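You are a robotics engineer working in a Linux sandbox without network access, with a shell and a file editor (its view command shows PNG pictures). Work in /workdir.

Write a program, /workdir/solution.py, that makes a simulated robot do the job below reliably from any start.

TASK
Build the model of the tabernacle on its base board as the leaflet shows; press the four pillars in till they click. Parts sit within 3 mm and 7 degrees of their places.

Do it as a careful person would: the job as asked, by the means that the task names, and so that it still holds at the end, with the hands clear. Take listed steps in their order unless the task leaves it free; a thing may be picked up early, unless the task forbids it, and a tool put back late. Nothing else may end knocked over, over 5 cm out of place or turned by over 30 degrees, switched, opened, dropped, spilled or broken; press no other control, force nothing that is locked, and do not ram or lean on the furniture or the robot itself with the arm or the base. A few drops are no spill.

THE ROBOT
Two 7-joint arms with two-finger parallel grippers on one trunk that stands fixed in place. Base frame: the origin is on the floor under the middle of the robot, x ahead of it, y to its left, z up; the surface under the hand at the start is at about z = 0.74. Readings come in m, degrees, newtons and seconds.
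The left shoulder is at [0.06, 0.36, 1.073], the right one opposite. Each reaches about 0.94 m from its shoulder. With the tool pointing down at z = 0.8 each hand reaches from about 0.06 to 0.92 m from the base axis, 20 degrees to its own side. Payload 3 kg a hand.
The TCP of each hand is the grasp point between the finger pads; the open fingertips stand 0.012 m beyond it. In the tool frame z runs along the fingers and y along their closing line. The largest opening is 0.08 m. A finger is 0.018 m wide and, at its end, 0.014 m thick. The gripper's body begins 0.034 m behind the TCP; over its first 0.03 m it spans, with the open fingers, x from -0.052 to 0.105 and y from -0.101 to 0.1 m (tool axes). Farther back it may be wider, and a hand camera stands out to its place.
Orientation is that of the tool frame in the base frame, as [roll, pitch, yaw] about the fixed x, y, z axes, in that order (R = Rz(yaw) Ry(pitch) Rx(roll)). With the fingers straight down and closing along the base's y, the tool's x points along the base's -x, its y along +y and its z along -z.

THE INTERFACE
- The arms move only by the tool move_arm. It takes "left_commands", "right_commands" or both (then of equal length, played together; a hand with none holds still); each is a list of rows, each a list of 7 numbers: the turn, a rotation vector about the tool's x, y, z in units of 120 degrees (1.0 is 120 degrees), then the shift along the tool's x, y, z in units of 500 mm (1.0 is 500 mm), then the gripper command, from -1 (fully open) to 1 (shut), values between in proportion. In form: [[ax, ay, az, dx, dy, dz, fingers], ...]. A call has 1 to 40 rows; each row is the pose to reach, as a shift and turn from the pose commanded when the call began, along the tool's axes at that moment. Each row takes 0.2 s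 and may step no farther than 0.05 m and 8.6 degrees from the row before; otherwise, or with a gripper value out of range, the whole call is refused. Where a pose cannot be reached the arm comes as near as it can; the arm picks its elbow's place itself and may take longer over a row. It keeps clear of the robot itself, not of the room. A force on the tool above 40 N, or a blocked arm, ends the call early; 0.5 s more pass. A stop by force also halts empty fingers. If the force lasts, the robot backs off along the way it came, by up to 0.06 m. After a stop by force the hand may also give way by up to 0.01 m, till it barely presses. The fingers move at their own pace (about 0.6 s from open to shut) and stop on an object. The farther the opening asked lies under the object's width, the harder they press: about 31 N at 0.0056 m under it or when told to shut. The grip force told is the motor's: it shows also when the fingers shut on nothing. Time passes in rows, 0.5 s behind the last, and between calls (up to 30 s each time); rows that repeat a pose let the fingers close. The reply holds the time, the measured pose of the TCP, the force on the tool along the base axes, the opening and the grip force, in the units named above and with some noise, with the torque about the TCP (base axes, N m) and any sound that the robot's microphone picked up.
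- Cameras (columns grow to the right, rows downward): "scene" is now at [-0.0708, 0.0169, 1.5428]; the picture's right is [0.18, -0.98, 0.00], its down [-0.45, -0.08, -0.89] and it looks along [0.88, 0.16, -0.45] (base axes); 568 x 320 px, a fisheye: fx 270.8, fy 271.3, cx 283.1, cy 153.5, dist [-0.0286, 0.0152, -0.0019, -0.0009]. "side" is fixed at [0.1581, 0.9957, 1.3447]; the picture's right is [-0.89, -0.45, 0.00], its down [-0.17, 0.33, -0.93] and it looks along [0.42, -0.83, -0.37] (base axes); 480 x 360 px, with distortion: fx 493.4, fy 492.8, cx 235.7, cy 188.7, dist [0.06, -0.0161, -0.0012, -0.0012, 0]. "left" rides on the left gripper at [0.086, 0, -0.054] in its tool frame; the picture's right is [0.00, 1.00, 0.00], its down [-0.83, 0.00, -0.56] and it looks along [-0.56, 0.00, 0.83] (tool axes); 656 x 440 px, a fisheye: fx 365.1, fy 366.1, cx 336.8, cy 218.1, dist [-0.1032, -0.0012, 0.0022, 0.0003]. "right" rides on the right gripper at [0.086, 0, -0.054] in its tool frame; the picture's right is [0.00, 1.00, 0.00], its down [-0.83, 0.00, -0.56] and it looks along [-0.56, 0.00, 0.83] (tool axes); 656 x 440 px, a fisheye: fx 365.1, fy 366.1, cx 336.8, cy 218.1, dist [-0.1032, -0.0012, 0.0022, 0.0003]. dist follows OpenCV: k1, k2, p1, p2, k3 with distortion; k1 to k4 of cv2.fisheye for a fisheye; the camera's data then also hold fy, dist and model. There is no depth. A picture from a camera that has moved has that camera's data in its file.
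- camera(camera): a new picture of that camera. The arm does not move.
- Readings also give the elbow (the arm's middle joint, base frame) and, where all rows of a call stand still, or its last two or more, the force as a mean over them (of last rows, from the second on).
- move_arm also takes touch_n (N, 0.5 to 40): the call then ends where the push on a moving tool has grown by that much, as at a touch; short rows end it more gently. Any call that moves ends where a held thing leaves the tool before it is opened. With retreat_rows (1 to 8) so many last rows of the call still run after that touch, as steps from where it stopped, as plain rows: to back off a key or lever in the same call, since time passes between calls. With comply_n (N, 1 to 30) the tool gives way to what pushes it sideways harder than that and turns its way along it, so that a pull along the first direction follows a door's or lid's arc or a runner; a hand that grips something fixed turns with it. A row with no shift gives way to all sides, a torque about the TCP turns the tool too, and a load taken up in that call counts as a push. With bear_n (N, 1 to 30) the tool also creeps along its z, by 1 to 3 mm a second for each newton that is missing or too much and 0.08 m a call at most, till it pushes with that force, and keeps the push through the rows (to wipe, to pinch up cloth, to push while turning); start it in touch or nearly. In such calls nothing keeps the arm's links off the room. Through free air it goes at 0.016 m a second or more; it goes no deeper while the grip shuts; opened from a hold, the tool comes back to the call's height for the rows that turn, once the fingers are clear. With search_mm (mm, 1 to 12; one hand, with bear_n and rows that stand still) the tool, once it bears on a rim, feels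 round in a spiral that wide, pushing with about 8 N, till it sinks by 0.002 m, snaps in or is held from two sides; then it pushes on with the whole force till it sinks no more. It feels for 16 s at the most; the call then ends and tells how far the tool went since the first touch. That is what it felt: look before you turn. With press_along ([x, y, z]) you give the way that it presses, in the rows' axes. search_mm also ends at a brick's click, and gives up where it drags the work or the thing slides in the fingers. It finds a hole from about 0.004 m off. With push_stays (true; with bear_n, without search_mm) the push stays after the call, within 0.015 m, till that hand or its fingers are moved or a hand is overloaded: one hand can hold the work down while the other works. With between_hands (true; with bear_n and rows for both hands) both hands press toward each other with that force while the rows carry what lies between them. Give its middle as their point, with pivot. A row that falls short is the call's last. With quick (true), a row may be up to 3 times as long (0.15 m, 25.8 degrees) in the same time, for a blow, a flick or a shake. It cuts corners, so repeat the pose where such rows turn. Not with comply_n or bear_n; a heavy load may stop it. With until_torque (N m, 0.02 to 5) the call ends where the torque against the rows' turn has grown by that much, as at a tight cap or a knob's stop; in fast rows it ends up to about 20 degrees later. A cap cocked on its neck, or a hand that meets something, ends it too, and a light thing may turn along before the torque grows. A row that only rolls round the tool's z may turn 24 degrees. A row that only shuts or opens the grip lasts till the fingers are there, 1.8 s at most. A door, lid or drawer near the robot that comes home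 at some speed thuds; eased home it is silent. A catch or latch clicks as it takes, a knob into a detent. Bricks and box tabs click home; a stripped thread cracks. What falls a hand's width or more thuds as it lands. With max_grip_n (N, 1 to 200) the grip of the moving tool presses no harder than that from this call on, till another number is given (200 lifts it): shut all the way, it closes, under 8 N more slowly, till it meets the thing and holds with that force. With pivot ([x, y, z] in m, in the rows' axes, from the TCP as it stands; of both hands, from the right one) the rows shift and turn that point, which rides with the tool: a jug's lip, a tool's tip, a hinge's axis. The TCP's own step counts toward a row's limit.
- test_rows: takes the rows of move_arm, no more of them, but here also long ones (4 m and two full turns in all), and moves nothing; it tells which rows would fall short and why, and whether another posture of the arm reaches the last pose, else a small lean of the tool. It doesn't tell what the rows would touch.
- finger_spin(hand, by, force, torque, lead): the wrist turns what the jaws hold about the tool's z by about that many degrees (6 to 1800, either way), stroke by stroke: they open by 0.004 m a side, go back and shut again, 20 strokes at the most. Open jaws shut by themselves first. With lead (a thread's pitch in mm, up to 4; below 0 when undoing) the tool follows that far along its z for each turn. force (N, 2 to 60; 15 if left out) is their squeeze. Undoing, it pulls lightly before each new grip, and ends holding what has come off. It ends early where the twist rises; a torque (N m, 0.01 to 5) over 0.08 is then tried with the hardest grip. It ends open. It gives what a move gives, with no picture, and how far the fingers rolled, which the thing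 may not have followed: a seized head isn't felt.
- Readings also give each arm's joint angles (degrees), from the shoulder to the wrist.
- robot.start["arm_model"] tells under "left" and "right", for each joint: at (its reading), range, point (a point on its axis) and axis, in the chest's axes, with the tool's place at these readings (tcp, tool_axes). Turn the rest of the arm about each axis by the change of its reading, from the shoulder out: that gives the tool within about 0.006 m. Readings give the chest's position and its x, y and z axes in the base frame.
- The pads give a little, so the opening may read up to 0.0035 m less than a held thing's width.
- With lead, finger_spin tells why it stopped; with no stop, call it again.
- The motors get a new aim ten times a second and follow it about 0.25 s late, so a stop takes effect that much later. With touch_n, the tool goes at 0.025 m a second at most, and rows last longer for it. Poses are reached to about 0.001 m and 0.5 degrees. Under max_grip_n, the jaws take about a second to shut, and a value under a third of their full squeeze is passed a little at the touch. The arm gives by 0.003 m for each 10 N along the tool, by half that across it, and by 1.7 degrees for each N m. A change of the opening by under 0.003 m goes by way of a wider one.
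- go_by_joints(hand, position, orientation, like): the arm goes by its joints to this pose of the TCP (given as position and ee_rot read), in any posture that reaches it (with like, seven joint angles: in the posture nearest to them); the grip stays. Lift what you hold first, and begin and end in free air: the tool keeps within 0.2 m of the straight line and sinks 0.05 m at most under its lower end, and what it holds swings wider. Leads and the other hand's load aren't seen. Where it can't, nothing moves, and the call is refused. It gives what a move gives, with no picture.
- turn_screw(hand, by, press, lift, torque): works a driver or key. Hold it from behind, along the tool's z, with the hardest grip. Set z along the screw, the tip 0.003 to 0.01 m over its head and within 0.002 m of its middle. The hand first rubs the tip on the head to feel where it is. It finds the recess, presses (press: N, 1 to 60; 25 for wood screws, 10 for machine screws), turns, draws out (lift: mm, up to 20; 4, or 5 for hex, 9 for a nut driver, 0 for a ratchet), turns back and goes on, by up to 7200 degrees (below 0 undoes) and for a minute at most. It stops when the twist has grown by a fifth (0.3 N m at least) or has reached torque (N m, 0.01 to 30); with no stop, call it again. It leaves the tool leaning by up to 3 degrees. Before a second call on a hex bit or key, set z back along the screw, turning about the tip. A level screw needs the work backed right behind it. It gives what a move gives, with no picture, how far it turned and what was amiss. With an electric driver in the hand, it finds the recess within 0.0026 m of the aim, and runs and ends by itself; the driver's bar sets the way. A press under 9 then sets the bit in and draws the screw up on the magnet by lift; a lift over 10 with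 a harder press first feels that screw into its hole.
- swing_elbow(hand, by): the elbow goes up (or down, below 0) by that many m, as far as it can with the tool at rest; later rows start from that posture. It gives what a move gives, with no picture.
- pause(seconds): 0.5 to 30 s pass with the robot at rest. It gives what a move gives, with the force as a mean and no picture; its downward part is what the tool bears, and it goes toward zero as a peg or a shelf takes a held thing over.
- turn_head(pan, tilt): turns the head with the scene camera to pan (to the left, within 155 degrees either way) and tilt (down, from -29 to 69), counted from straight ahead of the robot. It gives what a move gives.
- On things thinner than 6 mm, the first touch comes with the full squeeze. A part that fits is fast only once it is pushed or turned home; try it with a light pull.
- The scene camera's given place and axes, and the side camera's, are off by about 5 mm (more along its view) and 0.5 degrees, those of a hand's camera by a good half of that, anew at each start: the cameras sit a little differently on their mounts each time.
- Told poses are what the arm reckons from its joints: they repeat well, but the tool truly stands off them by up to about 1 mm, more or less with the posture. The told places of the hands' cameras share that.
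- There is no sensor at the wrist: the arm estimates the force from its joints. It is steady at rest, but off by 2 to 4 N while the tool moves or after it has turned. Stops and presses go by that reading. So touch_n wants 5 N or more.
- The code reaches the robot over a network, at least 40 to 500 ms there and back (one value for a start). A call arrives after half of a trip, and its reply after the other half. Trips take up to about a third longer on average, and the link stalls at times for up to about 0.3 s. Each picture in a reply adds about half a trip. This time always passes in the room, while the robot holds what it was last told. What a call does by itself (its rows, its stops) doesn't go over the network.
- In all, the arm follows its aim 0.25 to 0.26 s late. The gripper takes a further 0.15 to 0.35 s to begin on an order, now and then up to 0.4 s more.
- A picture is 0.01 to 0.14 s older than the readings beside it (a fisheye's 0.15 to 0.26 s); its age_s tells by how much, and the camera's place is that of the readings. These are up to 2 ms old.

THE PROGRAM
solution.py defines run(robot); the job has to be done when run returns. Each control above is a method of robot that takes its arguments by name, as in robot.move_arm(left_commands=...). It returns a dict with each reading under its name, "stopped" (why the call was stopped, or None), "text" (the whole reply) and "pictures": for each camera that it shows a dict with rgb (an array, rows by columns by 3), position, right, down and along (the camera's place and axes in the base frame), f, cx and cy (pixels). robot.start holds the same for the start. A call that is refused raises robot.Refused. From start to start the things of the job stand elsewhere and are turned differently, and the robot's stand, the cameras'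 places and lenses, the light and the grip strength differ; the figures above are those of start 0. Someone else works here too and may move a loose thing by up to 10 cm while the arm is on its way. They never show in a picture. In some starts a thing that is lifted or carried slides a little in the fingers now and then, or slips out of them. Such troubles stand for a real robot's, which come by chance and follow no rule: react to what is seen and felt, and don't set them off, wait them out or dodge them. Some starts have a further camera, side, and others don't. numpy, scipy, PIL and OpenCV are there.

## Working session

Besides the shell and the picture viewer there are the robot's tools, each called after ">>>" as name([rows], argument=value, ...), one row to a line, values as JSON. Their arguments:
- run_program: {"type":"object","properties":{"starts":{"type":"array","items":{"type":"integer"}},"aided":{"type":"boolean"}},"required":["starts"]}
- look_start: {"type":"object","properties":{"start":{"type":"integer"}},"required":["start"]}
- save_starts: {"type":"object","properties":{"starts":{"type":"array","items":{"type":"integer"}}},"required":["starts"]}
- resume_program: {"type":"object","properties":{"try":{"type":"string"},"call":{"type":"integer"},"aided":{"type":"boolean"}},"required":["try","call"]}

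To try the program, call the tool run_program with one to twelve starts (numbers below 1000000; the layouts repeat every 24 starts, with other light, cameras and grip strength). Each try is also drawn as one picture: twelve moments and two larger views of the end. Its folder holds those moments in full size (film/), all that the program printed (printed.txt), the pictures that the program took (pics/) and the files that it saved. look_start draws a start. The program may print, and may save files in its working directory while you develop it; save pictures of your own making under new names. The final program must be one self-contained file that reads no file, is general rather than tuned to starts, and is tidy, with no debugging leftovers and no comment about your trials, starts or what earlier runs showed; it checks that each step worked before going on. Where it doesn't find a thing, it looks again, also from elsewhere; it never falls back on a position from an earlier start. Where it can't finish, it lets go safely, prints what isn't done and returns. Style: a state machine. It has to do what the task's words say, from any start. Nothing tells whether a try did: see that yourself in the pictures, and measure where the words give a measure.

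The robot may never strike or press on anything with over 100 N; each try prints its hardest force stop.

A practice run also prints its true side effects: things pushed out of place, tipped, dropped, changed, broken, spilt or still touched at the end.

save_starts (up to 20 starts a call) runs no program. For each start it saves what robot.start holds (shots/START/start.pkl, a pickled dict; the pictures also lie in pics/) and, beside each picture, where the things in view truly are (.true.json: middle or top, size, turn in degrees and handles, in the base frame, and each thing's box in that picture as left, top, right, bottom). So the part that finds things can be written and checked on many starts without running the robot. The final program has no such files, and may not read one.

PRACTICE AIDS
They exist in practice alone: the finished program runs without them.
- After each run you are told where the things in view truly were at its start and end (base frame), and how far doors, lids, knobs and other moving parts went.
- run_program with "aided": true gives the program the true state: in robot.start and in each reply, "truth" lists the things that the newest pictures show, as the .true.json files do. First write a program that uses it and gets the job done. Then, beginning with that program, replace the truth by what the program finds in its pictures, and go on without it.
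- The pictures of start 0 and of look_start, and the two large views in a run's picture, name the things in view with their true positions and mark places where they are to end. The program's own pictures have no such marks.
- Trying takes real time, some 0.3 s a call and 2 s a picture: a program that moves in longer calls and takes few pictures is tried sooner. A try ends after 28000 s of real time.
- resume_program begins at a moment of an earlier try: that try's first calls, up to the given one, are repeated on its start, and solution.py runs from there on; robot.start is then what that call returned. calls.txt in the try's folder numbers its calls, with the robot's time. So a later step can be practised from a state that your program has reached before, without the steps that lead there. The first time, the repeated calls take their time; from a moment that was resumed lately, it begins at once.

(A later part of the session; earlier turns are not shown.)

```bash
cd /workdir && cat src/b_kit.py
```

```text
# ---------------------------------------------------------------- the kit

SIGNS = (-1, 1)
CORNERS = tuple(itertools.product(SIGNS, SIGNS))
BOARD_TOP, RECESS_FLOOR, SLOT_TOP, BAR, PIN_TIP = 19, 15, 30, 64, 91.5
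SOCKETS = [(u, 46 * v) for u in (-82, 58) for v in SIGNS]
SLOTS = [(-126, 46 * v, 55.7, 12.6) for v in SIGNS] + [(-12, 46 * v, 107.7, 12.6) for v in SIGNS] + [(-164, 0, 12.6, 75.4)]
RACK_PITCH, RACK_FLOOR = 35, 5


class Kind:
    """A sort of thing.

    It has a look (solids), boxes that enclose it (x, y, long, wide, z0, z1), grips (the point between the pads, the
    direction of the closing line, the width there), rough grips (the same, with the closing line's slope for the
    width) and the number of ways it can be turned about z and be the same.
    """

    def __init__(self, name, solids, boxes, grips=(), rough=(), turns=2, spacing=1.2, least=1):
        self.name, self.shape, self.grips, self.turns = name, Shape(solids, spacing * MM, least), grips, turns
        self.boxes, self.rough = Boxes.of(boxes), rough
        self.round = turns > 4
        self.height = self.shape.high[2]

    def alike(self, pose):
        """The poses in which it is the same as in this one."""
        return [pose @ turn('z', yaw) for yaw in np.arange(0, 360, 360 / self.turns)]

    def yaws(self, step):
        """Turns about z that differ in how they look."""
        return np.arange(0, 360 / self.turns, step)


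@functools.lru_cache(maxsize=None)
def rests_of(kind):
    """The poses in which a kind can firmly stand or lie on the floor z = 0, but for a turn about z."""
    shape, rests = kind.shape, []
    corners = shape.corners - np.average(shape.centres, 0, [ConvexHull(solid.corners).volume for solid in shape.solids])
    for normal in sorted(ConvexHull(corners).equations[:, :3], key=lambda normal: normal[2]):
        azimuth = 0 if kind.round else np.degrees(np.arctan2(normal[1], normal[0]))
        pose = turn('y', np.degrees(np.arccos(np.clip(-normal[2], -1, 1)))) @ turn('z', -azimuth)
        level, *rocked = (-apply(turn(axis, angle) @ pose, corners)[:, 2].min()
                          for axis, angle in (('x', 0), ('x', -14), ('x', 14), ('y', -14), ('y', 14)))
        if min(rocked) > level - 0.1 * MM and all(same[2, :3] @ rest[2, :3] < 0.98 for rest in rests for same in kind.alike(pose)):
            rests.append(shift(z=-apply(pose, shape.corners)[:, 2].min()) @ pose)
    return rests


def squarely(z, along_x, along_y):
    return [((0, 0, z), 0, along_x), ((0, 0, z), 90, along_y)]


def anywhere(z, width, step=15):
    return [((0, 0, z), direction, width) for direction in range(0, 180, step)]


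def askew(z, rolls=(-20, -10, 0, 10, 20)):
    return [((0, 0, z), direction, roll) for direction in range(0, 180, 10) for roll in rolls]


def horns(offset, z0, z1, paint):
    return [s for a, b in CORNERS for s in lathe(a * offset, b * offset, [(1.7, z0), (0.5, z1)], paint, 10)]


def make_board():
    solids = block(0, 0, 364, 150, 3, BOARD_TOP, 'wood') + spot(97.4, 0, 10.2, BOARD_TOP, 'recess')
    for recess in ((-126, 0, 19.5, 31.5), (-52, 0, 15.3, 15.3), (4.2, 20, 30.2, 17.5), (4, -20, 23.3, 15.3),
                   (149.8, 0, 42.4, 42.4)):
        solids += patch(*recess, BOARD_TOP, 'recess')
    for u, v, long, wide in SLOTS:
        inner = np.array([long - 7, wide - 7])
        solids += block(u, v, long, wide, BOARD_TOP, SLOT_TOP - 1.5, 'hidden') + patch(u, v, *inner, SLOT_TOP - 1.5, 'hole')
        solids += fence(u, v, (long, wide), inner, inner + 3, SLOT_TOP - 1.5, SLOT_TOP, 'silver')
    for u, v in SOCKETS:
        solids += block(u, v, 17.8, 17.8, BOARD_TOP, SLOT_TOP - 0.5, 'recess') + patch(u, v, 17.8, 17.8, SLOT_TOP - 0.5, 'silver')
    boxes = [(0, 0, 364, 150, 0, BOARD_TOP)] + [(*slot, 0, SLOT_TOP) for slot in SLOTS]
    boxes += [(u, v, 18, 18, 0, SLOT_TOP) for u, v in SOCKETS]
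    grips = [((u, 46 * v, 28), 90, 12.6) for u in (-31, -12, 30) for v in SIGNS]
    return Kind('base board', solids, boxes, grips, turns=1, spacing=3)


def make_rack():
    """The rack is too wide to hold; its grip puts the open fingers before its front end, to push it."""
    gaps = [(k * RACK_PITCH, 5.7 if k < 2 else 3.9) for k in range(-3, 4)]
    stops = [-121] + [x + side * gap / 2 for x, gap in gaps for side in SIGNS] + [121]
    solids = block(0, 0, 242, 90, 0, RACK_FLOOR, 'grey')
    for a, b in zip(stops[::2], stops[1::2]):
        solids += block((a + b) / 2, 0, b - a, 90, RACK_FLOOR, 13, 'grey')
    for x, gap in gaps:
        solids += block(x, 0, gap, 89.9, RACK_FLOOR, 12.9, 'hole')
    return Kind('panel rack', solids, [(0, 0, 242, 90, 0, 13)], [((-134, 0, 11), 90, 36)], turns=1, spacing=4)


def make_holder():
    solids = block(0, 0, 76, 76, 0, 19.5, 'grey')
    for a, b in CORNERS:
        solids += spot(21 * a, 21 * b, 7.6, 19.5, 'hole')
    return Kind('pillar holder', solids, [(0, 0, 76, 76, 0, 19.5)], turns=4, spacing=3)


def make_leaflet():
    """The leaflet leans back from its foot. Its grips put the fingers beside an edge, to push it."""
    lean = turn('y', 23.5)
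    sheet = block(0.75, 0, 1.5, 422, 1, 350, 'paper') + block(0, 0, 0.2, 402, 12, 340, 'unknown')
    solids = [solid.at(lean) for solid in sheet] + block(96, 0, 188, 422, 0, 2, 'paper')
    grips = [((0.435 * z - 3, 241 * side, z), 90, 0) for side in SIGNS for z in (90, 150)]
    kind = Kind('leaflet', solids, [(110, 0, 110, 424, 0, 115), (96, 0, 188, 424, 0, 2)], grips, turns=1, spacing=4)
    kind.boxes += Boxes.of([(30, 0, 60, 424, 0, 355)]).at(lean)
    return kind


def make_altar():
    solids = block(0, 0, 40, 40, 0, 21.8, 'bronze') + fence(0, 0, (40, 40), (29.6, 29.6), (29.6, 29.6), 21.8, 29, 'bronze')
    boxes = [(0, 0, 40, 40, 0, 29)] + [(17.8 * a, 17.8 * b, 3.6, 3.6, 29, 34) for a, b in CORNERS]
    return Kind('bronze altar', solids + horns(17.8, 29, 33.5, 'bronze'), boxes, squarely(17, 40, 40), askew(22), turns=4)


def make_foot():
    solids = lathe(0, 0, [(9, 0), (9, 12.9), (6.6, 17), (7, 19.2), (2.9, 19.2), (2.9, 24.3), (1.9, 25.5)], 'bronze')
    return Kind('laver foot', solids, [(0, 0, 17, 17, 0, 19), (0, 0, 6, 6, 19, 26)], anywhere(12, 18), askew(13), turns=24)


def make_lampstand():
    solids = block(0, 0, 22, 14, 0, 14, 'gold') + lathe(0, 0, [(3.5, 14), (1.6, 19), (1.6, 44.7)], 'gold', 12)
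    for k in range(-3, 4):
        solids += lathe(6 * k, 0, [(2.1, 44.7), (2.1, 48.5)], 'gold', 12)
    for k in (1, 2, 3):
        arc = [(6 * k * np.cos(a), 0, 39 - 6 * k * np.sin(a)) for a in np.linspace(0, np.pi, 2 * k + 3)]
        path = [(6 * k, 0, 44.7)] + arc + [(-6 * k, 0, 44.7)]
        for a, b in zip(path, path[1:]):
            solids += rod(a, b, 1.4, 'gold')
    return Kind('lampstand', solids, [(0, 0, 22, 14, 0, 14), (0, 0, 40, 4.2, 14, 49)], [((0, 0, 36), 90, 4)], askew(40, [0]))


def make_showbread():
    solids = block(0, 0, 28, 16, 0, 5.7, 'gold') + block(0, 0, 30, 18, 15.4, 22.2, 'gold')
    for a, b in CORNERS:
        solids += block(11.5 * a, 5.5 * b, 3.8, 3.8, 5.7, 15.4, 'gold')
    for a in SIGNS:
        solids += lathe(7 * a, 0, [(5.4, 22.2), (5.4, 30.3)], 'bread')
    boxes = [(0, 0, 30, 18, 0, 22.2), (0, 0, 25, 11, 22, 31)]
    return Kind('showbread table', solids, boxes, squarely(15, 30, 18) + [((0, 0, 22), 90, 18)], askew(21, [0]))


def make_incense():
    solids = block(0, 0, 14, 14, 0, 26.6, 'gold') + block(0, 0, 16, 16, 26.6, 30.1, 'gold') + horns(6, 30.1, 34.5, 'gold')
    return Kind('incense altar', solids, [(0, 0, 16, 16, 0, 35)], squarely(22, 16, 16), askew(26, [0]), turns=4)


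def make_ark():
    solids = block(0, 0, 18, 30, 0, 11.6, 'gold') + fence(0, 0, (18, 30), (13, 24.2), (13, 24.2), 11.6, 25, 'gold')
    for a in SIGNS:
        solids += rod((10.2 * a, -27, 8.1), (10.2 * a, 27, 8.1), 1.3, 'gold')
    boxes = [(0, 0, 18, 30, 0, 25)] + [(10.2 * a, 0, 2.6, 54, 6.8, 9.4) for a in SIGNS]
    return Kind('ark', solids, boxes, squarely(17, 18, 30) + [((0, 0, 20), 0, 18)], askew(21))


def make_grate():
    solids = block(0, 0, 28, 28, 0, 5.1, 'coal') + lathe(0, 0, [(8.1, 5.1), (8.1, 19.1), (0.6, 27.7)], 'flame')
    return Kind('fire grate', solids, [(0, 0, 28, 28, 0, 5.1), (0, 0, 15, 15, 5, 28)], anywhere(15, 16.2), askew(16), turns=4)


def make_basin():
    solids = lathe(0, 0, [(7.8, 0), (13.1, 4.2), (16.1, 8.7), (16.1, 16)], 'bronze', 32)
    solids += hoop(14.6, 16.1, 16, 17.6, 'bronze') + spot(0, 0, 14.6, 16, 'water')
    return Kind('laver basin', solids, [(0, 0, 32, 20, 0, 17.6), (0, 0, 20, 32, 0, 17.6)], anywhere(10, 32.2), askew(14), turns=24)


def make_lid():
    solids = block(0, 0, 10.7, 22.4, 0, 6.7, 'gold') + block(0, 0, 18, 30, 6.7, 9.7, 'gold')
    for b in SIGNS:
        solids += lathe(0, 10.3 * b, [(3.7, 9.7), (2.5, 19.4), (1.8, 21), (1, 24)], 'gold', 12)
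    for a, b in CORNERS:
        tip = [(x, y, 25.2 + (4.5 - b * y) / 4) for x, y, _ in rectangle(4.6 * a, 4.5 * b, 2.2, 6.9, 0)]
        solids.append(Solid(rectangle(4.6 * a, 9.4 * b, 2.2, 6.9, 9.7), tip, 'gold'))
    grips = [((0, 0, z), 0, 11.4) for z in (17, 19.5)]
    return Kind('ark lid', solids, [(0, 0, 18, 30, 0, 9.7), (0, 0, 11.4, 28, 9.7, 26)], grips, askew(10.5, [0]))


def make_pillar():
    profile = [(2.6, 0), (3.9, 1.9), (3.9, 9.8), (6, 9.8), (6, 73), (7.4, 78), (7.4, 79.5), (2.6, 79.5), (2.6, 88), (0.9, 91.5)]
    boxes = [(0, 0, 12, 12, 0, 73), (0, 0, 14, 14, 73, 80), (0, 0, 5, 5, 80, 92)]
    return Kind('pillar', lathe(0, 0, profile, 'gold'), boxes, anywhere(64, 14), turns=24, spacing=1.5)


def make_wall(name, length):
    solids = block(0, 0, length - 8, 5, 0, 10, 'gold') + block(0, 0, length, 4.6, 10, 75.6, 'gold')
    grips, corner = [((0, 0, z), 90, 4.5) for z in (56, 62)], length / 2 - 10
    rough = [((0, 0, z), 0, 0) for z in (25, 40, 54, 66) if length < 80] + [((k * corner, 0, 37.8), 90, 90) for k in (-0.9, -0.5, 0, 0.5, 0.9)]
    rough += [((side * corner, 0, z), 90, 0) for side in SIGNS for z in (45, 62)]
    return Kind(name, solids, [(0, 0, length, 4.5, 0, 76)], grips, rough, spacing=2, least=10)


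def make_curtain(name, paint):
    solids = block(0, 0, 70, 2.9, 0, 64, paint) + block(0, 0, 112, 14, 64, 70.5, paint)
    for a in SIGNS:
        solids += spot(46 * a, 0, 3.2, 70.5, 'hole')
    boxes = [(0, 0, 70, 2.9, 0, 64), (0, 0, 112, 14, 64, 70.5)]
    rough = [((0, 0, z), 0, 0) for z in (30, 43)] + [((x, 0, 35.2), 90, 90) for x in (-22, 0, 22)]
    return Kind(name, solids, boxes, [((0, 0, 63), 90, 14)], rough, spacing=2, least=6)


BOARD, RACK, HOLDER, LEAFLET = make_board(), make_rack(), make_holder(), make_leaflet()
ALTAR, FOOT, LAMPSTAND, SHOWBREAD = make_altar(), make_foot(), make_lampstand(), make_showbread()
INCENSE, ARK, GRATE, BASIN, LID, PILLAR = make_incense(), make_ark(), make_grate(), make_basin(), make_lid(), make_pillar()
SHORT_WALL, LONG_WALL, END_WALL = make_wall('short wall', 56), make_wall('long wall', 108), make_wall('end wall', 76)
SCREEN, VEIL = make_curtain('red screen', 'red'), make_curtain('purple veil', 'purple')
FURNITURE = (ALTAR, FOOT, LAMPSTAND, SHOWBREAD, INCENSE, ARK, GRATE, BASIN, LID)
WALLS, CURTAINS = (SHORT_WALL, LONG_WALL, END_WALL), (SCREEN, VEIL)
PUSHED = (RACK, LEAFLET)
RACK_LOAD = (SHORT_WALL, LONG_WALL, END_WALL, SHORT_WALL, LONG_WALL, VEIL, SCREEN)


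def spot_on(x, y, z, yaw=0):
    return upright(x * MM, y * MM, z * MM, yaw)


RACK_SPOTS = [spot_on(k * RACK_PITCH, 0, RACK_FLOOR, 90) for k in range(-3, 4)]
ON_END = [spot_on(-37.8 * side, 0, 54) @ turn('y', 90 * side) for side in SIGNS]
HOLDER_SPOTS = [spot_on(21 * a, 21 * b, 2) for a, b in CORNERS]


class Seat:
    """A place for a part: the leaflet's step, what goes there, on which kind of host, where on it and how deep it goes in."""

    def __init__(self, step, kind, host, spot, depth):
        self.step, self.kind, self.host, self.spot, self.depth = step, kind, host, spot, depth * MM


def leaflet_seats():
    """The seats in the leaflet's order; within a step the far and the low parts come first."""
    recesses = ((ALTAR, 149.8, 0), (FOOT, 97.4, 0), (SHOWBREAD, 4.2, 20), (INCENSE, -52, 0), (ARK, -126, 0), (LAMPSTAND, 4, -20))
    seats = [Seat(2, kind, BOARD, spot_on(u, v, RECESS_FLOOR), 4) for kind, u, v in recesses]
    seats += [Seat(3, GRATE, ALTAR, spot_on(0, 0, 21.8), 7.2), Seat(3, BASIN, FOOT, spot_on(0, 0, 19.2), 6.3),
              Seat(3, LID, ARK, spot_on(0, 0, 18.3), 6.7)]
    seats += [Seat(4, PILLAR, BOARD, spot_on(u, v, 18.3), 11) for u, v in sorted(SOCKETS, key=lambda place: -place[1])]
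    seats += [Seat(5, kind, BOARD, spot_on(u, v, 20, yaw), 10) for kind, u, v, yaw in (
        (SHORT_WALL, -126, 46, 0), (LONG_WALL, -12, 46, 0), (END_WALL, -164, 0, 90), (SHORT_WALL, -126, -46, 0),
        (LONG_WALL, -12, -46, 0))]
    return seats + [Seat(6, kind, BOARD, spot_on(u, 0, 33.8, 90), 12) for kind, u in ((SCREEN, 58), (VEIL, -82))]


def loaded(kind, loads):
    """The shape of a kind with things at its spots."""
    solids = [solid.at(spot) for load, spot in loads for solid in load.shape.solids]
    return Shape(kind.shape.solids + solids, 1.0)


# ---------------------------------------------------------------- the hand

PAD_POINT, FINGERTIP, WIDEST = 7 * MM, 12 * MM, 80 * MM
CAMERA_AT, CAMERA_SLANT = np.array([86, 0, -54]) * MM, 34
DOWN = turn('y', 180)
HAND = Boxes.of([(0, 0, 48, 202, -50, -34), (0, 0, 64, 206, -150, -50), (-39, 0, 26, 36, -82, -42), (92, 0, 42, 44, -90, -44),
                 (60, 0, 60, 44, -110, -80), (0, 0, 92, 92, -290, -150)])
PAD_EDGES = np.array([point for side in SIGNS for k in np.linspace(-5, 5, 12)
                      for point in ((9, side * 49.35, 2 + k), (k, side * 49.4, -4.75))]) * MM
PAD_ALONG, PAD_OUTWARD = np.tile([(0, 0, 1), (1, 0, 0)], (24, 1)), np.sign(PAD_EDGES) * (0, 1, 0)


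def finger_boxes(gap):
    return Boxes.of([(0, side * (gap / MM + inner + outer) / 2, wide, outer - inner, z0, z1) for side in SIGNS
                     for wide, inner, outer, z0, z1 in ((18, 0, 14.1, -8, 12), (19, 3, 20, -15, -8), (21, 6, 26.5, -34, -15))])


@functools.lru_cache(maxsize=None)
def hand_shape(gap):
    """What the hand hides from its camera at an opening in mm."""
    solids = block(0, 0, 41, 208, -100, -34, 'hidden')
    for side in SIGNS:
        rings = [rectangle(0, side * (gap / 2 + (inner + outer) / 2), wide, outer - inner, z) for z, wide, inner, outer in (
            (12.5, 18.5, -0.3, 15), (-8, 18.5, -0.3, 17), (-8.5, 18.5, 4, 17), (-22, 22, 8, 27.5), (-34, 22, 8, 27.5))]
        solids += [Solid(a, b, 'hidden') for a, b in zip(rings, rings[1:])]
    return Shape(solids, 1.0)
```

```bash
cd /workdir && cat src/e_scene.py src/d_silhouettes.py
```

```text
# ---------------------------------------------------------------- what is known of the scene

ON_TABLE = spread_of((4, 4, 0.7), (0.2, 0.2, 8))
FALLEN = spread_of((3, 3, 1.5), (5, 5, 8))
TUMBLED = spread_of(3, 8)
IN_HOST = spread_of((2, 2, 0.5), (3, 3, 2))
SEATED = spread_of((1, 1, 0.3), (0.4, 0.4, 2))
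IN_RACK = spread_of((1.5, 0.5, 0.5), (2, 0.1, 0.7))
LOADS = {BOARD: [], LEAFLET: [], RACK: list(zip(RACK_LOAD, RACK_SPOTS)), HOLDER: [(PILLAR, spot) for spot in HOLDER_SPOTS]}
BRIGHT = {PAINT[paint] for paint in ('gold', 'bronze', 'flame', 'water', 'red', 'purple')}
LANDMARKS = {BOARD: (['wood'], BOARD_TOP), RACK: (['grey', 'gold', 'red', 'purple'], 30), HOLDER: (['grey', 'gold'], 19)}


class Thing:
    """A thing on the table. Its host is what it stands in, and its place is set once it is known to sit in the model.

    Grips that have failed on it are kept, so that others are tried first.
    """

    def __init__(self, kind, pose, host=None):
        self.kind, self.pose, self.host, self.place = kind, pose, host, None
        self.home, self.detours, self.failed_grips = pose, 0, []

    @property
    def seat(self):
        return self.place and self.place.seat

    @property
    def fallen(self):
        """Whether it is upright neither in a host nor on the table."""
        lean = lean_of(self.pose)
        return lean > 20 if self.host else lean > 5 or abs(self.pose[2, 3] - TABLE_TOP) > 4 * MM

    @property
    def body(self):
        return Body(self.kind.shape, self.pose)

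    @property
    def boxes(self):
        return self.kind.boxes.at(self.pose)

    @property
    def root(self):
        return self.host.root if self.host else self

    def rides_on(self, other):
        return self is other or (self.host is not None and self.host.rides_on(other))


def groove_of(rack, pose):
    """The groove of the rack in which a panel stands, and the panel's turn about it from plumb."""
    groove = min((rack.pose @ spot for spot in RACK_SPOTS), key=lambda groove: apart(groove, pose)[0])
    _, across, up = groove[:3, :3].T @ pose[:3, 1]
    return groove, np.degrees(np.arctan(up / across))


class Scene:
    """The table, the fixed things round it and the things on it. A thing that is lost or in a hand has no pose."""

    def __init__(self):
        self.top, self.low, self.high, self.things = TABLE_TOP, None, None, []
        self.table, self.room = None, Boxes.of([])
        self.unknown = Boxes.of([(800, 0, 600, 1600, 0, TABLE_TOP / MM + 100)])

    def all(self, kind):
        return [thing for thing in self.things if thing.kind is kind]

    def one(self, kind):
        return next(iter(self.all(kind)), None)

    def present(self, without=()):
        return [thing for thing in self.things if thing.pose is not None and thing not in without]

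    def riders(self, thing):
        return [other for other in self.present() if other.rides_on(thing)]

    def bodies(self, without=()):
        return [thing.body for thing in self.present(without)] + [self.table]

    def obstacles(self, without=()):
        placed = (thing.boxes if thing.kind is LEAFLET else thing.boxes.columns() for thing in self.present(without))
        return sum(placed, self.room + self.unknown)

    def move(self, thing, pose):
        """Gives a thing a new pose, and all that rides on it with it."""
        change = nudge(six_of(pose @ inverse(thing.pose)))
        for other in self.riders(thing):
            other.pose = change @ other.pose

    @contextlib.contextmanager
    def supposing(self, thing, pose):
        before = [(other, other.pose) for other in self.riders(thing)]
        self.move(thing, pose)
        yield
        for other, pose in before:
            other.pose = pose

    def inside(self, points, margin=0.0):
        return np.all((points[..., :2] > self.low + margin) & (points[..., :2] < self.high - margin), -1)

    def evidence(self, views, without=()):
        bodies = self.bodies(without)
        return [Evidence(view, bodies) for view in views]

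    def confirm(self, views, thing, reach=5, more=()):
        """Refines the pose of a thing, and first that of what it stands in; says whether it is seen about there."""
        if thing.host and not self.confirm(views, thing.host, reach, more) and thing.host.host is None:
            return False
        return self.refine(views, thing, reach, more)

    def refine(self, views, thing, reach=5, more=()):
        """Refines the pose of one thing; a panel may lean either way in its groove of the rack."""
        kind, start, others = thing.kind, thing.place.pose if thing.place else thing.pose, self.bodies([thing]) + list(more)
        if thing.host and thing.host.kind is RACK:
            groove, lean = groove_of(thing.host, start)
            starts = [about(groove, 'x', by - lean) @ start for by in ((0, -4, 4) if reach > 3 else (lean,))]
            fit = max((Fit(views, Body(kind.shape, pose), others, IN_RACK, 2.5, groove) for pose in starts), key=lambda fit: fit.quality)
        elif thing.host:
            fit = best_fit(views, Body(kind.shape, start), others, SEATED if thing.place else IN_HOST, reach)
        elif thing.fallen:
            fit = best_fit(views, thing.body, others, FALLEN, reach, shift(*thing.body.centre))
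        else:
            if kind in FURNITURE and reach > 3:
                yaws = yaw_of(start) + kind.yaws(15 if kind.round else 9) - (0 if kind.round else 180 / kind.turns)
                match = locate(self.evidence(views, [thing]), kind.shape, start[:3, 3], yaws, 0.012)
                if match.share < 0.1:
                    return False
                start, reach = match.pose, 2.5
            fit = best_fit(views, Body(kind.shape, start), others, ON_TABLE, reach)
        if thing.place and fit.hidden:
            return True
        if fit.quality > 0.25:
            self.move(thing, fit.pose)
        return fit.quality > 0.25

    def sits(self, views, thing, pose):
        """Whether the views show a thing at this pose in its seat about as well as at any pose near it, or hide it there."""
        body, others = Body(thing.kind.shape, pose), self.bodies([thing])
        seated = Fit(views, body, others, SEATED, 1.8)
        if seated.quality > 0.6 or seated.hidden:
            return True
        return seated.quality > max(0.25, best_fit(views, body, others, IN_HOST * (1, 1, 6, 2, 2, 2), 4).quality - 0.15)

    def likeness(self, views, thing, pose, frame, more):
        """How well the views agree with a thing and all that rides on it at about this pose, or tilted about the frame."""
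        with self.supposing(thing, pose):
            return Fit(views, thing.body, self.bodies([thing]) + more, FALLEN, 4, frame).quality

    def find_table(self, views):
        """Finds the table top. The room's wall stands at its right edge, and unknown things on the table to its left."""
        evidence = [Evidence(view, []) for view in views]
        plans = [Plan(evidence, self.top, [PAINT[paint] for paint in paints]) for paints in (['table'], ['table', 'warm table'])]
        blue, bluish = (plan.patches(cv2.medianBlur(plan.gain, 5) > 0.22) for plan in plans)
        if not blue:
            return False
        outline = np.concatenate(blue + [max(bluish, key=lambda patch: cv2.contourArea(np.float32(patch)))])
        self.low, self.high = outline.min(0), outline.max(0)
        (front, right), (_, left), top = self.low / MM, self.high / MM, self.top / MM
        slab = (front + 260, (left + right) / 2, 520, left - right, top - 30, top)
        self.table = Body(Shape(block(*slab, 'table'), 1.0), np.eye(4))
        self.room = Boxes.of([slab, (front + 200, left + 400, 600, 800, top - 30, top),
                              (600, right - 107, 1600, 200, 0, 2500), (front - 500, right - 70, 740, 200, 0, 2500),
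                              (front + 625, 0, 200, 2000, 0, 2500)])
        plan = Plan(evidence, self.top, [PAINT['paper']])
        beside = (Plan.POINTS[..., 1] > self.high[1] + 0.02) & (Plan.POINTS[..., 0] > self.low[0] - 0.02) & (plan.count > 0)
        bare = (plan.gain > 0.15) & (plan.light > 0.5 * np.median(np.r_[plan.light[beside], 0]))
        for patch in plan.patches(beside & ~bare):
            low, high = patch.min(0) / MM, patch.max(0) / MM
            self.room += Boxes.of([(*(low + high) / 2, *(high - low), top, top + 100)])
        return bool(np.all(self.high - self.low > (0.15, 0.7)))

    def find_stand(self, views, kind):
        """Finds the board, the rack or the holder, with all that it carries, by its paints, its silhouette and its edges."""
        stand = self.one(kind)
        riders = self.riders(stand) if stand else []
        loads = [(thing.kind, inverse(stand.pose) @ thing.pose) for thing in riders if thing is not stand] if stand else LOADS[kind]
        shape, evidence, (paints, height) = loaded(kind, loads), self.evidence(views, riders), LANDMARKS[kind]
        plan = Plan(evidence, self.top + height * MM, [PAINT[paint] for paint in paints])
        matches = [locate(evidence, shape, place, np.arange(0, 360 / (1 if stand else kind.turns), 8), 0.4 * shape.radius)
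                   for place in plan.peaks(1.2 * shape.radius, 3, self.inside(Plan.POINTS))]
        best = max(matches, key=lambda match: match.gain, default=None)
        if best is None or best.share < 0.15:
            return False
        if not stand:
            stand = Thing(kind, best.pose)
            self.things += [stand] + [Thing(load, best.pose @ spot, stand) for load, spot in loads]
        fits = []
        for yaw in (0, 180) if kind is BOARD else (0,):
            self.move(stand, best.pose @ turn('z', yaw))
            fits.append(Fit(views, stand.body, self.bodies([stand]), ON_TABLE, 8))
        self.move(stand, max(fits, key=lambda fit: fit.quality).pose)
        return True

    def find_leaflet(self, views):
        """Finds the leaflet by its foot: the long line behind the board where the table ends and white paper begins."""
        board, leaflet = self.one(BOARD), self.one(LEAFLET)
        evidence = [Evidence(view, [board.body]) for view in views]
        blue, white = (Plan(evidence, self.top, [PAINT[paint]]).gain > 0.2 for paint in ('table', 'paper'))
        line = Plan.POINTS[np.roll(blue, 1, 0) & np.roll(white, -1, 0) & self.inside(Plan.POINTS, 0.03)]
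        line = line[(line[:, 0] > board.pose[0, 3]) & (np.abs(line[:, 1] - board.pose[1, 3]) < 0.3)]
        if len(line) < 60:
            return False
        line = line[np.abs(line[:, 0] - np.median(line[:, 0])) < 0.012]
        slope, offset = np.polyfit(line[:, 1], line[:, 0], 1)
        middles = np.percentile(line[:, 1], (1, 99)) + np.array([1, -1]) * LEAFLET.shape.high[1]
        bodies = [Body(LEAFLET.shape, upright(offset + slope * y, y, self.top, -np.degrees(slope))) for y in middles]
        fit = max((Fit(views, body, self.bodies([leaflet]), ON_TABLE, 8) for body in bodies), key=lambda fit: fit.quality)
        if fit.quality < 0.3:
            return False
        if leaflet:
            leaflet.pose = fit.pose
        else:
            self.things.append(Thing(LEAFLET, fit.pose))
        return True

    def find_furniture(self, views):
        """Gives each small part that is missing the likeliest of the unexplained patches on the table."""
        missing = [thing for thing in self.things if thing.kind in FURNITURE and thing.pose is None]
        evidence = self.evidence(views)
        paints = {solid.paint for thing in missing for solid in thing.kind.shape.solids} & BRIGHT
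        places = Plan(evidence, self.top + 0.012, paints).peaks(0.03, len(missing) + 4, self.inside(Plan.POINTS, -0.005))
        matches = [(thing, match_upright(evidence, thing.kind.shape, place, thing.kind.yaws(15), 0.016))
                   for thing in missing for place in places]
        for thing, match in sorted(matches, key=lambda pair: -pair[1].gain):
            if match.share < 0.12 or thing.pose is not None:
                continue
            if all(np.linalg.norm(match.pose[:2, 3] - other.pose[:2, 3]) > 0.022 for other in self.present()):
                thing.pose = locate(evidence, thing.kind.shape, match.pose[:3, 3], thing.kind.yaws(15), 0.008).pose

    def strays(self, evidence, kind):
        """The places of unexplained patches with the colours of a kind, on the table and at the height of the board."""
        paints, size = {solid.paint for solid in kind.shape.solids} & BRIGHT, max(0.03, kind.shape.radius)
        plans = [Plan(evidence, self.top + height, paints) for height in (0.008, 0.027)]
        plans[0].gain = np.where(self.over_board(Plan.POINTS), plans[1].gain, plans[0].gain)
        return plans[0].peaks(size, 3, self.inside(Plan.POINTS, -0.005))

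    def over_board(self, points, margin=0.0):
        board = self.one(BOARD).pose
        return np.all(np.abs((points[..., :2] - board[:2, 3]) @ board[:2, :2]) < BOARD.shape.high[:2] + margin, -1)

    def recognise(self, views, thing, near, goals):
        """Finds how a part stands, lies or leans near a place, and whether it is in the host of one of the goals."""
        evidence, others, kind, shape = self.evidence(views), self.bodies(), thing.kind, thing.kind.shape
        matches = [match_turns(evidence, shape, apply(goal.pose, shape.centre), [goal.pose], 2 * MM)[0]
                   for goal in goals if np.linalg.norm(goal.pose[:2, 3] - near[:2]) < 0.1]
        for place in [place for place in self.strays(evidence, kind) if np.linalg.norm((place - near)[:2]) < 0.09][:2]:
            matches += match_fallen(evidence, kind, place)
        matches = sorted((match for match in matches if match.share > 0.12), key=lambda match: -match.gain)
        best = 0.35
        for match in [match for match in matches[:16] if match.gain > 0.6 * matches[0].gain]:
            body = Body(shape, match.pose)
            fit = best_fit(views, body, others, TUMBLED, 3, shift(*body.centre))
            score = fit.quality * (match.gain / matches[0].gain) ** 0.5 + 0.08 * (lean_of(fit.pose) < 5)
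            if score > best:
                best, thing.pose = score, fit.pose
        if thing.pose is not None:
            thing.host = next((goal.host for goal in goals if goal.holds(thing.pose)), None)
            if not thing.host and lean_of(thing.pose) < 8 and abs(thing.pose[2, 3] - self.top) < 3 * MM:
                thing.pose = upright(*thing.pose[:2, 3], self.top, yaw_of(thing.pose))


# ---------------------------------------------------------------- finding things by their colours and silhouettes

def chroma(rgb):
    """Colour without brightness, as a point of a plane with grey at its origin."""
    red, green, blue = np.moveaxis(np.asarray(rgb, np.float32) + 2, -1, 0)
    total = red + green + blue
    return np.stack([0.707 * (red - blue) / total, 1.225 * (green / total - 1 / 3)], -1)


CHROMAS = chroma(list(COLOURS.values()))


def balance_of(view):
    """The channel gains that give the table top, the bluest large area where the table stands, its known colour."""
    pixels = view.project(np.mgrid[0.57:0.95:0.004, -0.58:0.16:0.004, TABLE_TOP:1:1].reshape(3, -1).T)
    rgb = sample(cv2.blur(view.rgb, (5, 5)), pixels[view.margin(pixels) > 10])
    rgb = rgb[rgb.min(1) > 20]
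    if len(rgb) < 2000:
        return None
    blueness = np.log(rgb[:, 2] / rgb[:, 0])
    level = np.percentile(blueness, 88)
    for _ in range(3):
        table = np.abs(blueness - level) < 0.08
        level = np.median(blueness[table])
    gains = np.array(COLOURS['table']) / np.median(rgb[table] / rgb[table].sum(1)[:, None], 0)
    return gains / gains.mean()


def misfit(chromas, paint):
    """From 0, where a colour is that of the paint (one, or one for each), to 1, where it surely is not."""
    known = CHROMAS[paint]
    strength, way, off = np.linalg.norm(known, axis=-1), unit(known), chromas - known
    along = np.sum(off * way, -1) / (0.04 + 0.55 * strength)
    across = (off[..., 0] * way[..., 1] - off[..., 1] * way[..., 0]) / (0.03 + 0.2 * strength)
    return np.where(paint == PAINT['unknown'], 0.6, np.minimum(1, np.hypot(along, across)))


class Evidence:
    """A view set against what is known of the scene, to tell where a further thing would explain it better."""

    STEP = 3

    def __init__(self, view, bodies):
        self.view = view
        rows, columns = np.indices(view.rgb.shape[:2])[:, 1::self.STEP, 1::self.STEP]
        rays = view.rays(np.stack([columns, rows], -1).reshape(-1, 2))
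        self.depth, self.paint = (a.reshape(rows.shape) for a in cast(view.eye, rays, bodies + [view.hand])[:2])

    def gains(self, points, paints, slack):
        """For each paint what it gains at these points, which may lie the slack behind known things; and which are seen."""
        pixels = self.view.project(points)
        cells = np.clip(np.rint((pixels[..., ::-1] - 1) / self.STEP).astype(int), 0, np.array(self.depth.shape) - 1)
        depth, known = (a[cells[..., 0], cells[..., 1]] for a in (self.depth, self.paint))
        seen = (self.view.margin(pixels) > 3) & (known != PAINT['hidden'])
        seen &= depth > np.linalg.norm(points - self.view.eye, axis=-1) - slack
        colours = chroma(sample(self.view.rgb, pixels))
        before = misfit(colours, known)
        return [np.float32((before - misfit(colours, paint)) * seen) for paint in paints], seen


class Plan:
    """A map of the work area from above."""

    CELL = 3 * MM
    POINTS = np.stack(np.mgrid[0.35:1.2:CELL, -0.8:0.55:CELL], -1)

    def __init__(self, evidence, height, paints, reach=0.42):
        points = np.dstack([self.POINTS, np.full(self.POINTS.shape[:2], height)])
        total = light = self.count = np.zeros(points.shape[:2])
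        for item in evidence:
            gains, seen = item.gains(points, paints, 0.02)
            seen &= np.linalg.norm(points - item.view.eye, axis=-1) < reach
            total, self.count = total + np.max(gains, 0).clip(0) * seen, self.count + seen
            light = light + sample(item.view.light, item.view.project(points)) * seen
        self.gain, self.light = np.float32([total, light] / np.maximum(self.count, 1))
        self.points = points

    def peaks(self, size, count, allowed=True):
        """The places where a thing of this size is likeliest."""
        smooth, found = cv2.GaussianBlur(self.gain, (0, 0), size / 4 / self.CELL) * allowed, []
        while len(found) < count and smooth.max() > 0.06:
            found.append(self.points[np.unravel_index(smooth.argmax(), smooth.shape)])
            smooth[np.linalg.norm(self.points - found[-1], axis=-1) < size] = 0
        return found

    def patches(self, mask):
        """The outlines of a mask's patches, without specks."""
        mask = cv2.morphologyEx(mask.astype(np.uint8), cv2.MORPH_OPEN, np.ones((7, 7), np.uint8))
        contours = cv2.findContours(mask, cv2.RETR_EXTERNAL, cv2.CHAIN_APPROX_SIMPLE)[0]
        return [self.POINTS[contour[:, 0, 1], contour[:, 0, 0]] for contour in contours]


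class Window:
    """What a view shows round one place, redrawn as by a pinhole camera that aims at it."""

    def __init__(self, evidence, centre, shape, offsets, cell):
        eye, leeway, self.cell, self.shape = evidence.view.eye, offsets[:, 0].max() + 0.7 * offsets[:, 2].max(), cell, shape
        self.distance, ahead = np.linalg.norm(centre - eye), unit(centre - eye)
        right = unit(np.cross(evidence.view.pose[:3, 1], ahead))
        self.axes = np.c_[right, np.cross(ahead, right), ahead]
        self.inner, outer = int(1.05 * shape.radius / cell) + 2, int(leeway / cell) + 1
        steps = np.arange(-self.inner - outer, self.inner + outer + 1) * cell
        points = centre + steps[None, :, None] * self.axes[:, 0] + steps[:, None, None] * self.axes[:, 1]
        self.paints = sorted({solid.paint for solid in shape.solids} - {PAINT['hidden']})
        self.gains, seen = evidence.gains(points, self.paints, shape.radius + leeway / 2)
        self.worth = seen[outer:-outer, outer:-outer].mean() ** 2 / self.distance
        moved = offsets @ self.axes
        self.places = np.float32(moved[:, :2] * self.distance / (self.distance + moved[:, 2:]) / cell + outer)

    def scores(self, rotation):
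        """The gain in area for the shape so turned, with its middle at each offset from the place; and its whole area."""
        local = (self.shape.corners - self.shape.centre) @ (self.axes.T @ rotation).T
        flat = local[:, :2] * self.distance / np.maximum(self.distance + local[:, 2:], 0.03) / self.cell
        corners, start = np.int32(np.rint((flat + self.inner) * 16)), 0
        canvas = np.zeros((2 * self.inner + 1,) * 2, np.uint8)
        for solid in self.shape.solids:
            cv2.fillConvexPoly(canvas, cv2.convexHull(corners[start:start + len(solid.corners)]), solid.paint, shift=4)
            start += len(solid.corners)
        total = sum(cv2.matchTemplate(gain, np.float32(canvas == paint), cv2.TM_CCORR)
                    for gain, paint in zip(self.gains, self.paints))
        return sample(total, self.places) * self.cell ** 2, np.count_nonzero(canvas) * self.cell ** 2


Match = collections.namedtuple('Match', 'gain share pose')


def match_turns(evidence, shape, centre, turns, leeway, rise=0.0):
    """The best match near a place for a shape in each of the turns, the best first.

    A match tells the area of the views that it explains better, and what share of its silhouette that is.
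    """
    cell = max(MM, shape.radius / 45)
    steps, heights = (np.arange(-int(most / step), int(most / step) + 1) * step for most, step in ((leeway, cell), (rise, 2 * cell)))
    offsets = np.stack(np.meshgrid(steps, steps, heights), -1).reshape(-1, 3)
    windows = sorted((Window(item, centre, shape, offsets, cell) for item in evidence), key=lambda window: -window.worth)
    windows, matches = [window for window in windows[:4] if window.worth > 0.3 * windows[0].worth], []
    for turned in turns if windows else ():
        gains, areas = (np.mean(values, 0) for values in zip(*(window.scores(turned[:3, :3]) for window in windows)))
        pose = shift(*centre + offsets[gains.argmax()] - apply(turned, shape.centre)) @ turned
        matches.append(Match(gains.max(), gains.max() / areas, pose))
    return sorted(matches, key=lambda match: -match.gain) or [Match(-1.0, 0.0, shift(*centre))]


def match_upright(evidence, shape, place, yaws, leeway):
    """The best match near a place for a shape that stands on the table."""
    centre = np.r_[place[:2], TABLE_TOP + shape.centre[2]]
    return match_turns(evidence, shape, centre, [turn('z', yaw) for yaw in yaws], leeway)[0]


def locate(evidence, shape, place, yaws, leeway):
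    """As match_upright, and then once more with finer turns round the best."""
    coarse = match_upright(evidence, shape, place, yaws, leeway)
    if len(yaws) == 1:
        return coarse
    finer = yaw_of(coarse.pose) + np.linspace(-0.8, 0.8, 9) * (yaws[1] - yaws[0])
    return match_upright(evidence, shape, apply(coarse.pose, shape.centre), finer, leeway / 2)


def match_fallen(evidence, kind, place):
    """Likely matches for a kind that has come down near a place: on any of its sides, or leaning any way."""
    def near(match, turns, part):
        return match_turns(evidence, shape, apply(match.pose, shape.centre), turns, part * shape.radius, part * shape.radius)

    def unlike(matches, count):
        chosen = []
        for match in matches[:300]:
            if len(chosen) < count and all(apart(match.pose, same)[1] > 30 for other in chosen for same in kind.alike(other.pose)):
                chosen.append(match)
        return chosen

    shape, yaws = kind.shape, [turn('z', yaw) for yaw in range(0, 360, 15)]
    resting = [[yaw @ rest for yaw in yaws] for rest in rests_of(kind)]
    leaning = [yaw @ turn('y', tilt) @ turn('z', spin) for yaw in yaws for tilt in range(10, 180, 16)
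               for spin in kind.yaws(15 / np.sin(np.radians(tilt)))]
    first = match_turns(evidence, shape, np.r_[place[:2], TABLE_TOP + 0.03], sum(resting, []), 0.012 + 0.3 * shape.radius, 0.03)[0]
    matches = [near(match, [turn('z', yaw) @ match.pose for yaw in range(-10, 11, 2)], 0.15)[0]
               for turns in resting for match in unlike(near(first, turns, 0.3), 4)]
    for match in unlike(near(first, leaning, 0.35), 6):
        for step in (7, 4, 2):
            match = near(match, [nudge((0, 0, 0, *by)) @ match.pose for by in itertools.product((-step, 0, step), repeat=3)], 0.15)[0]
        matches.append(match)
    return matches
```

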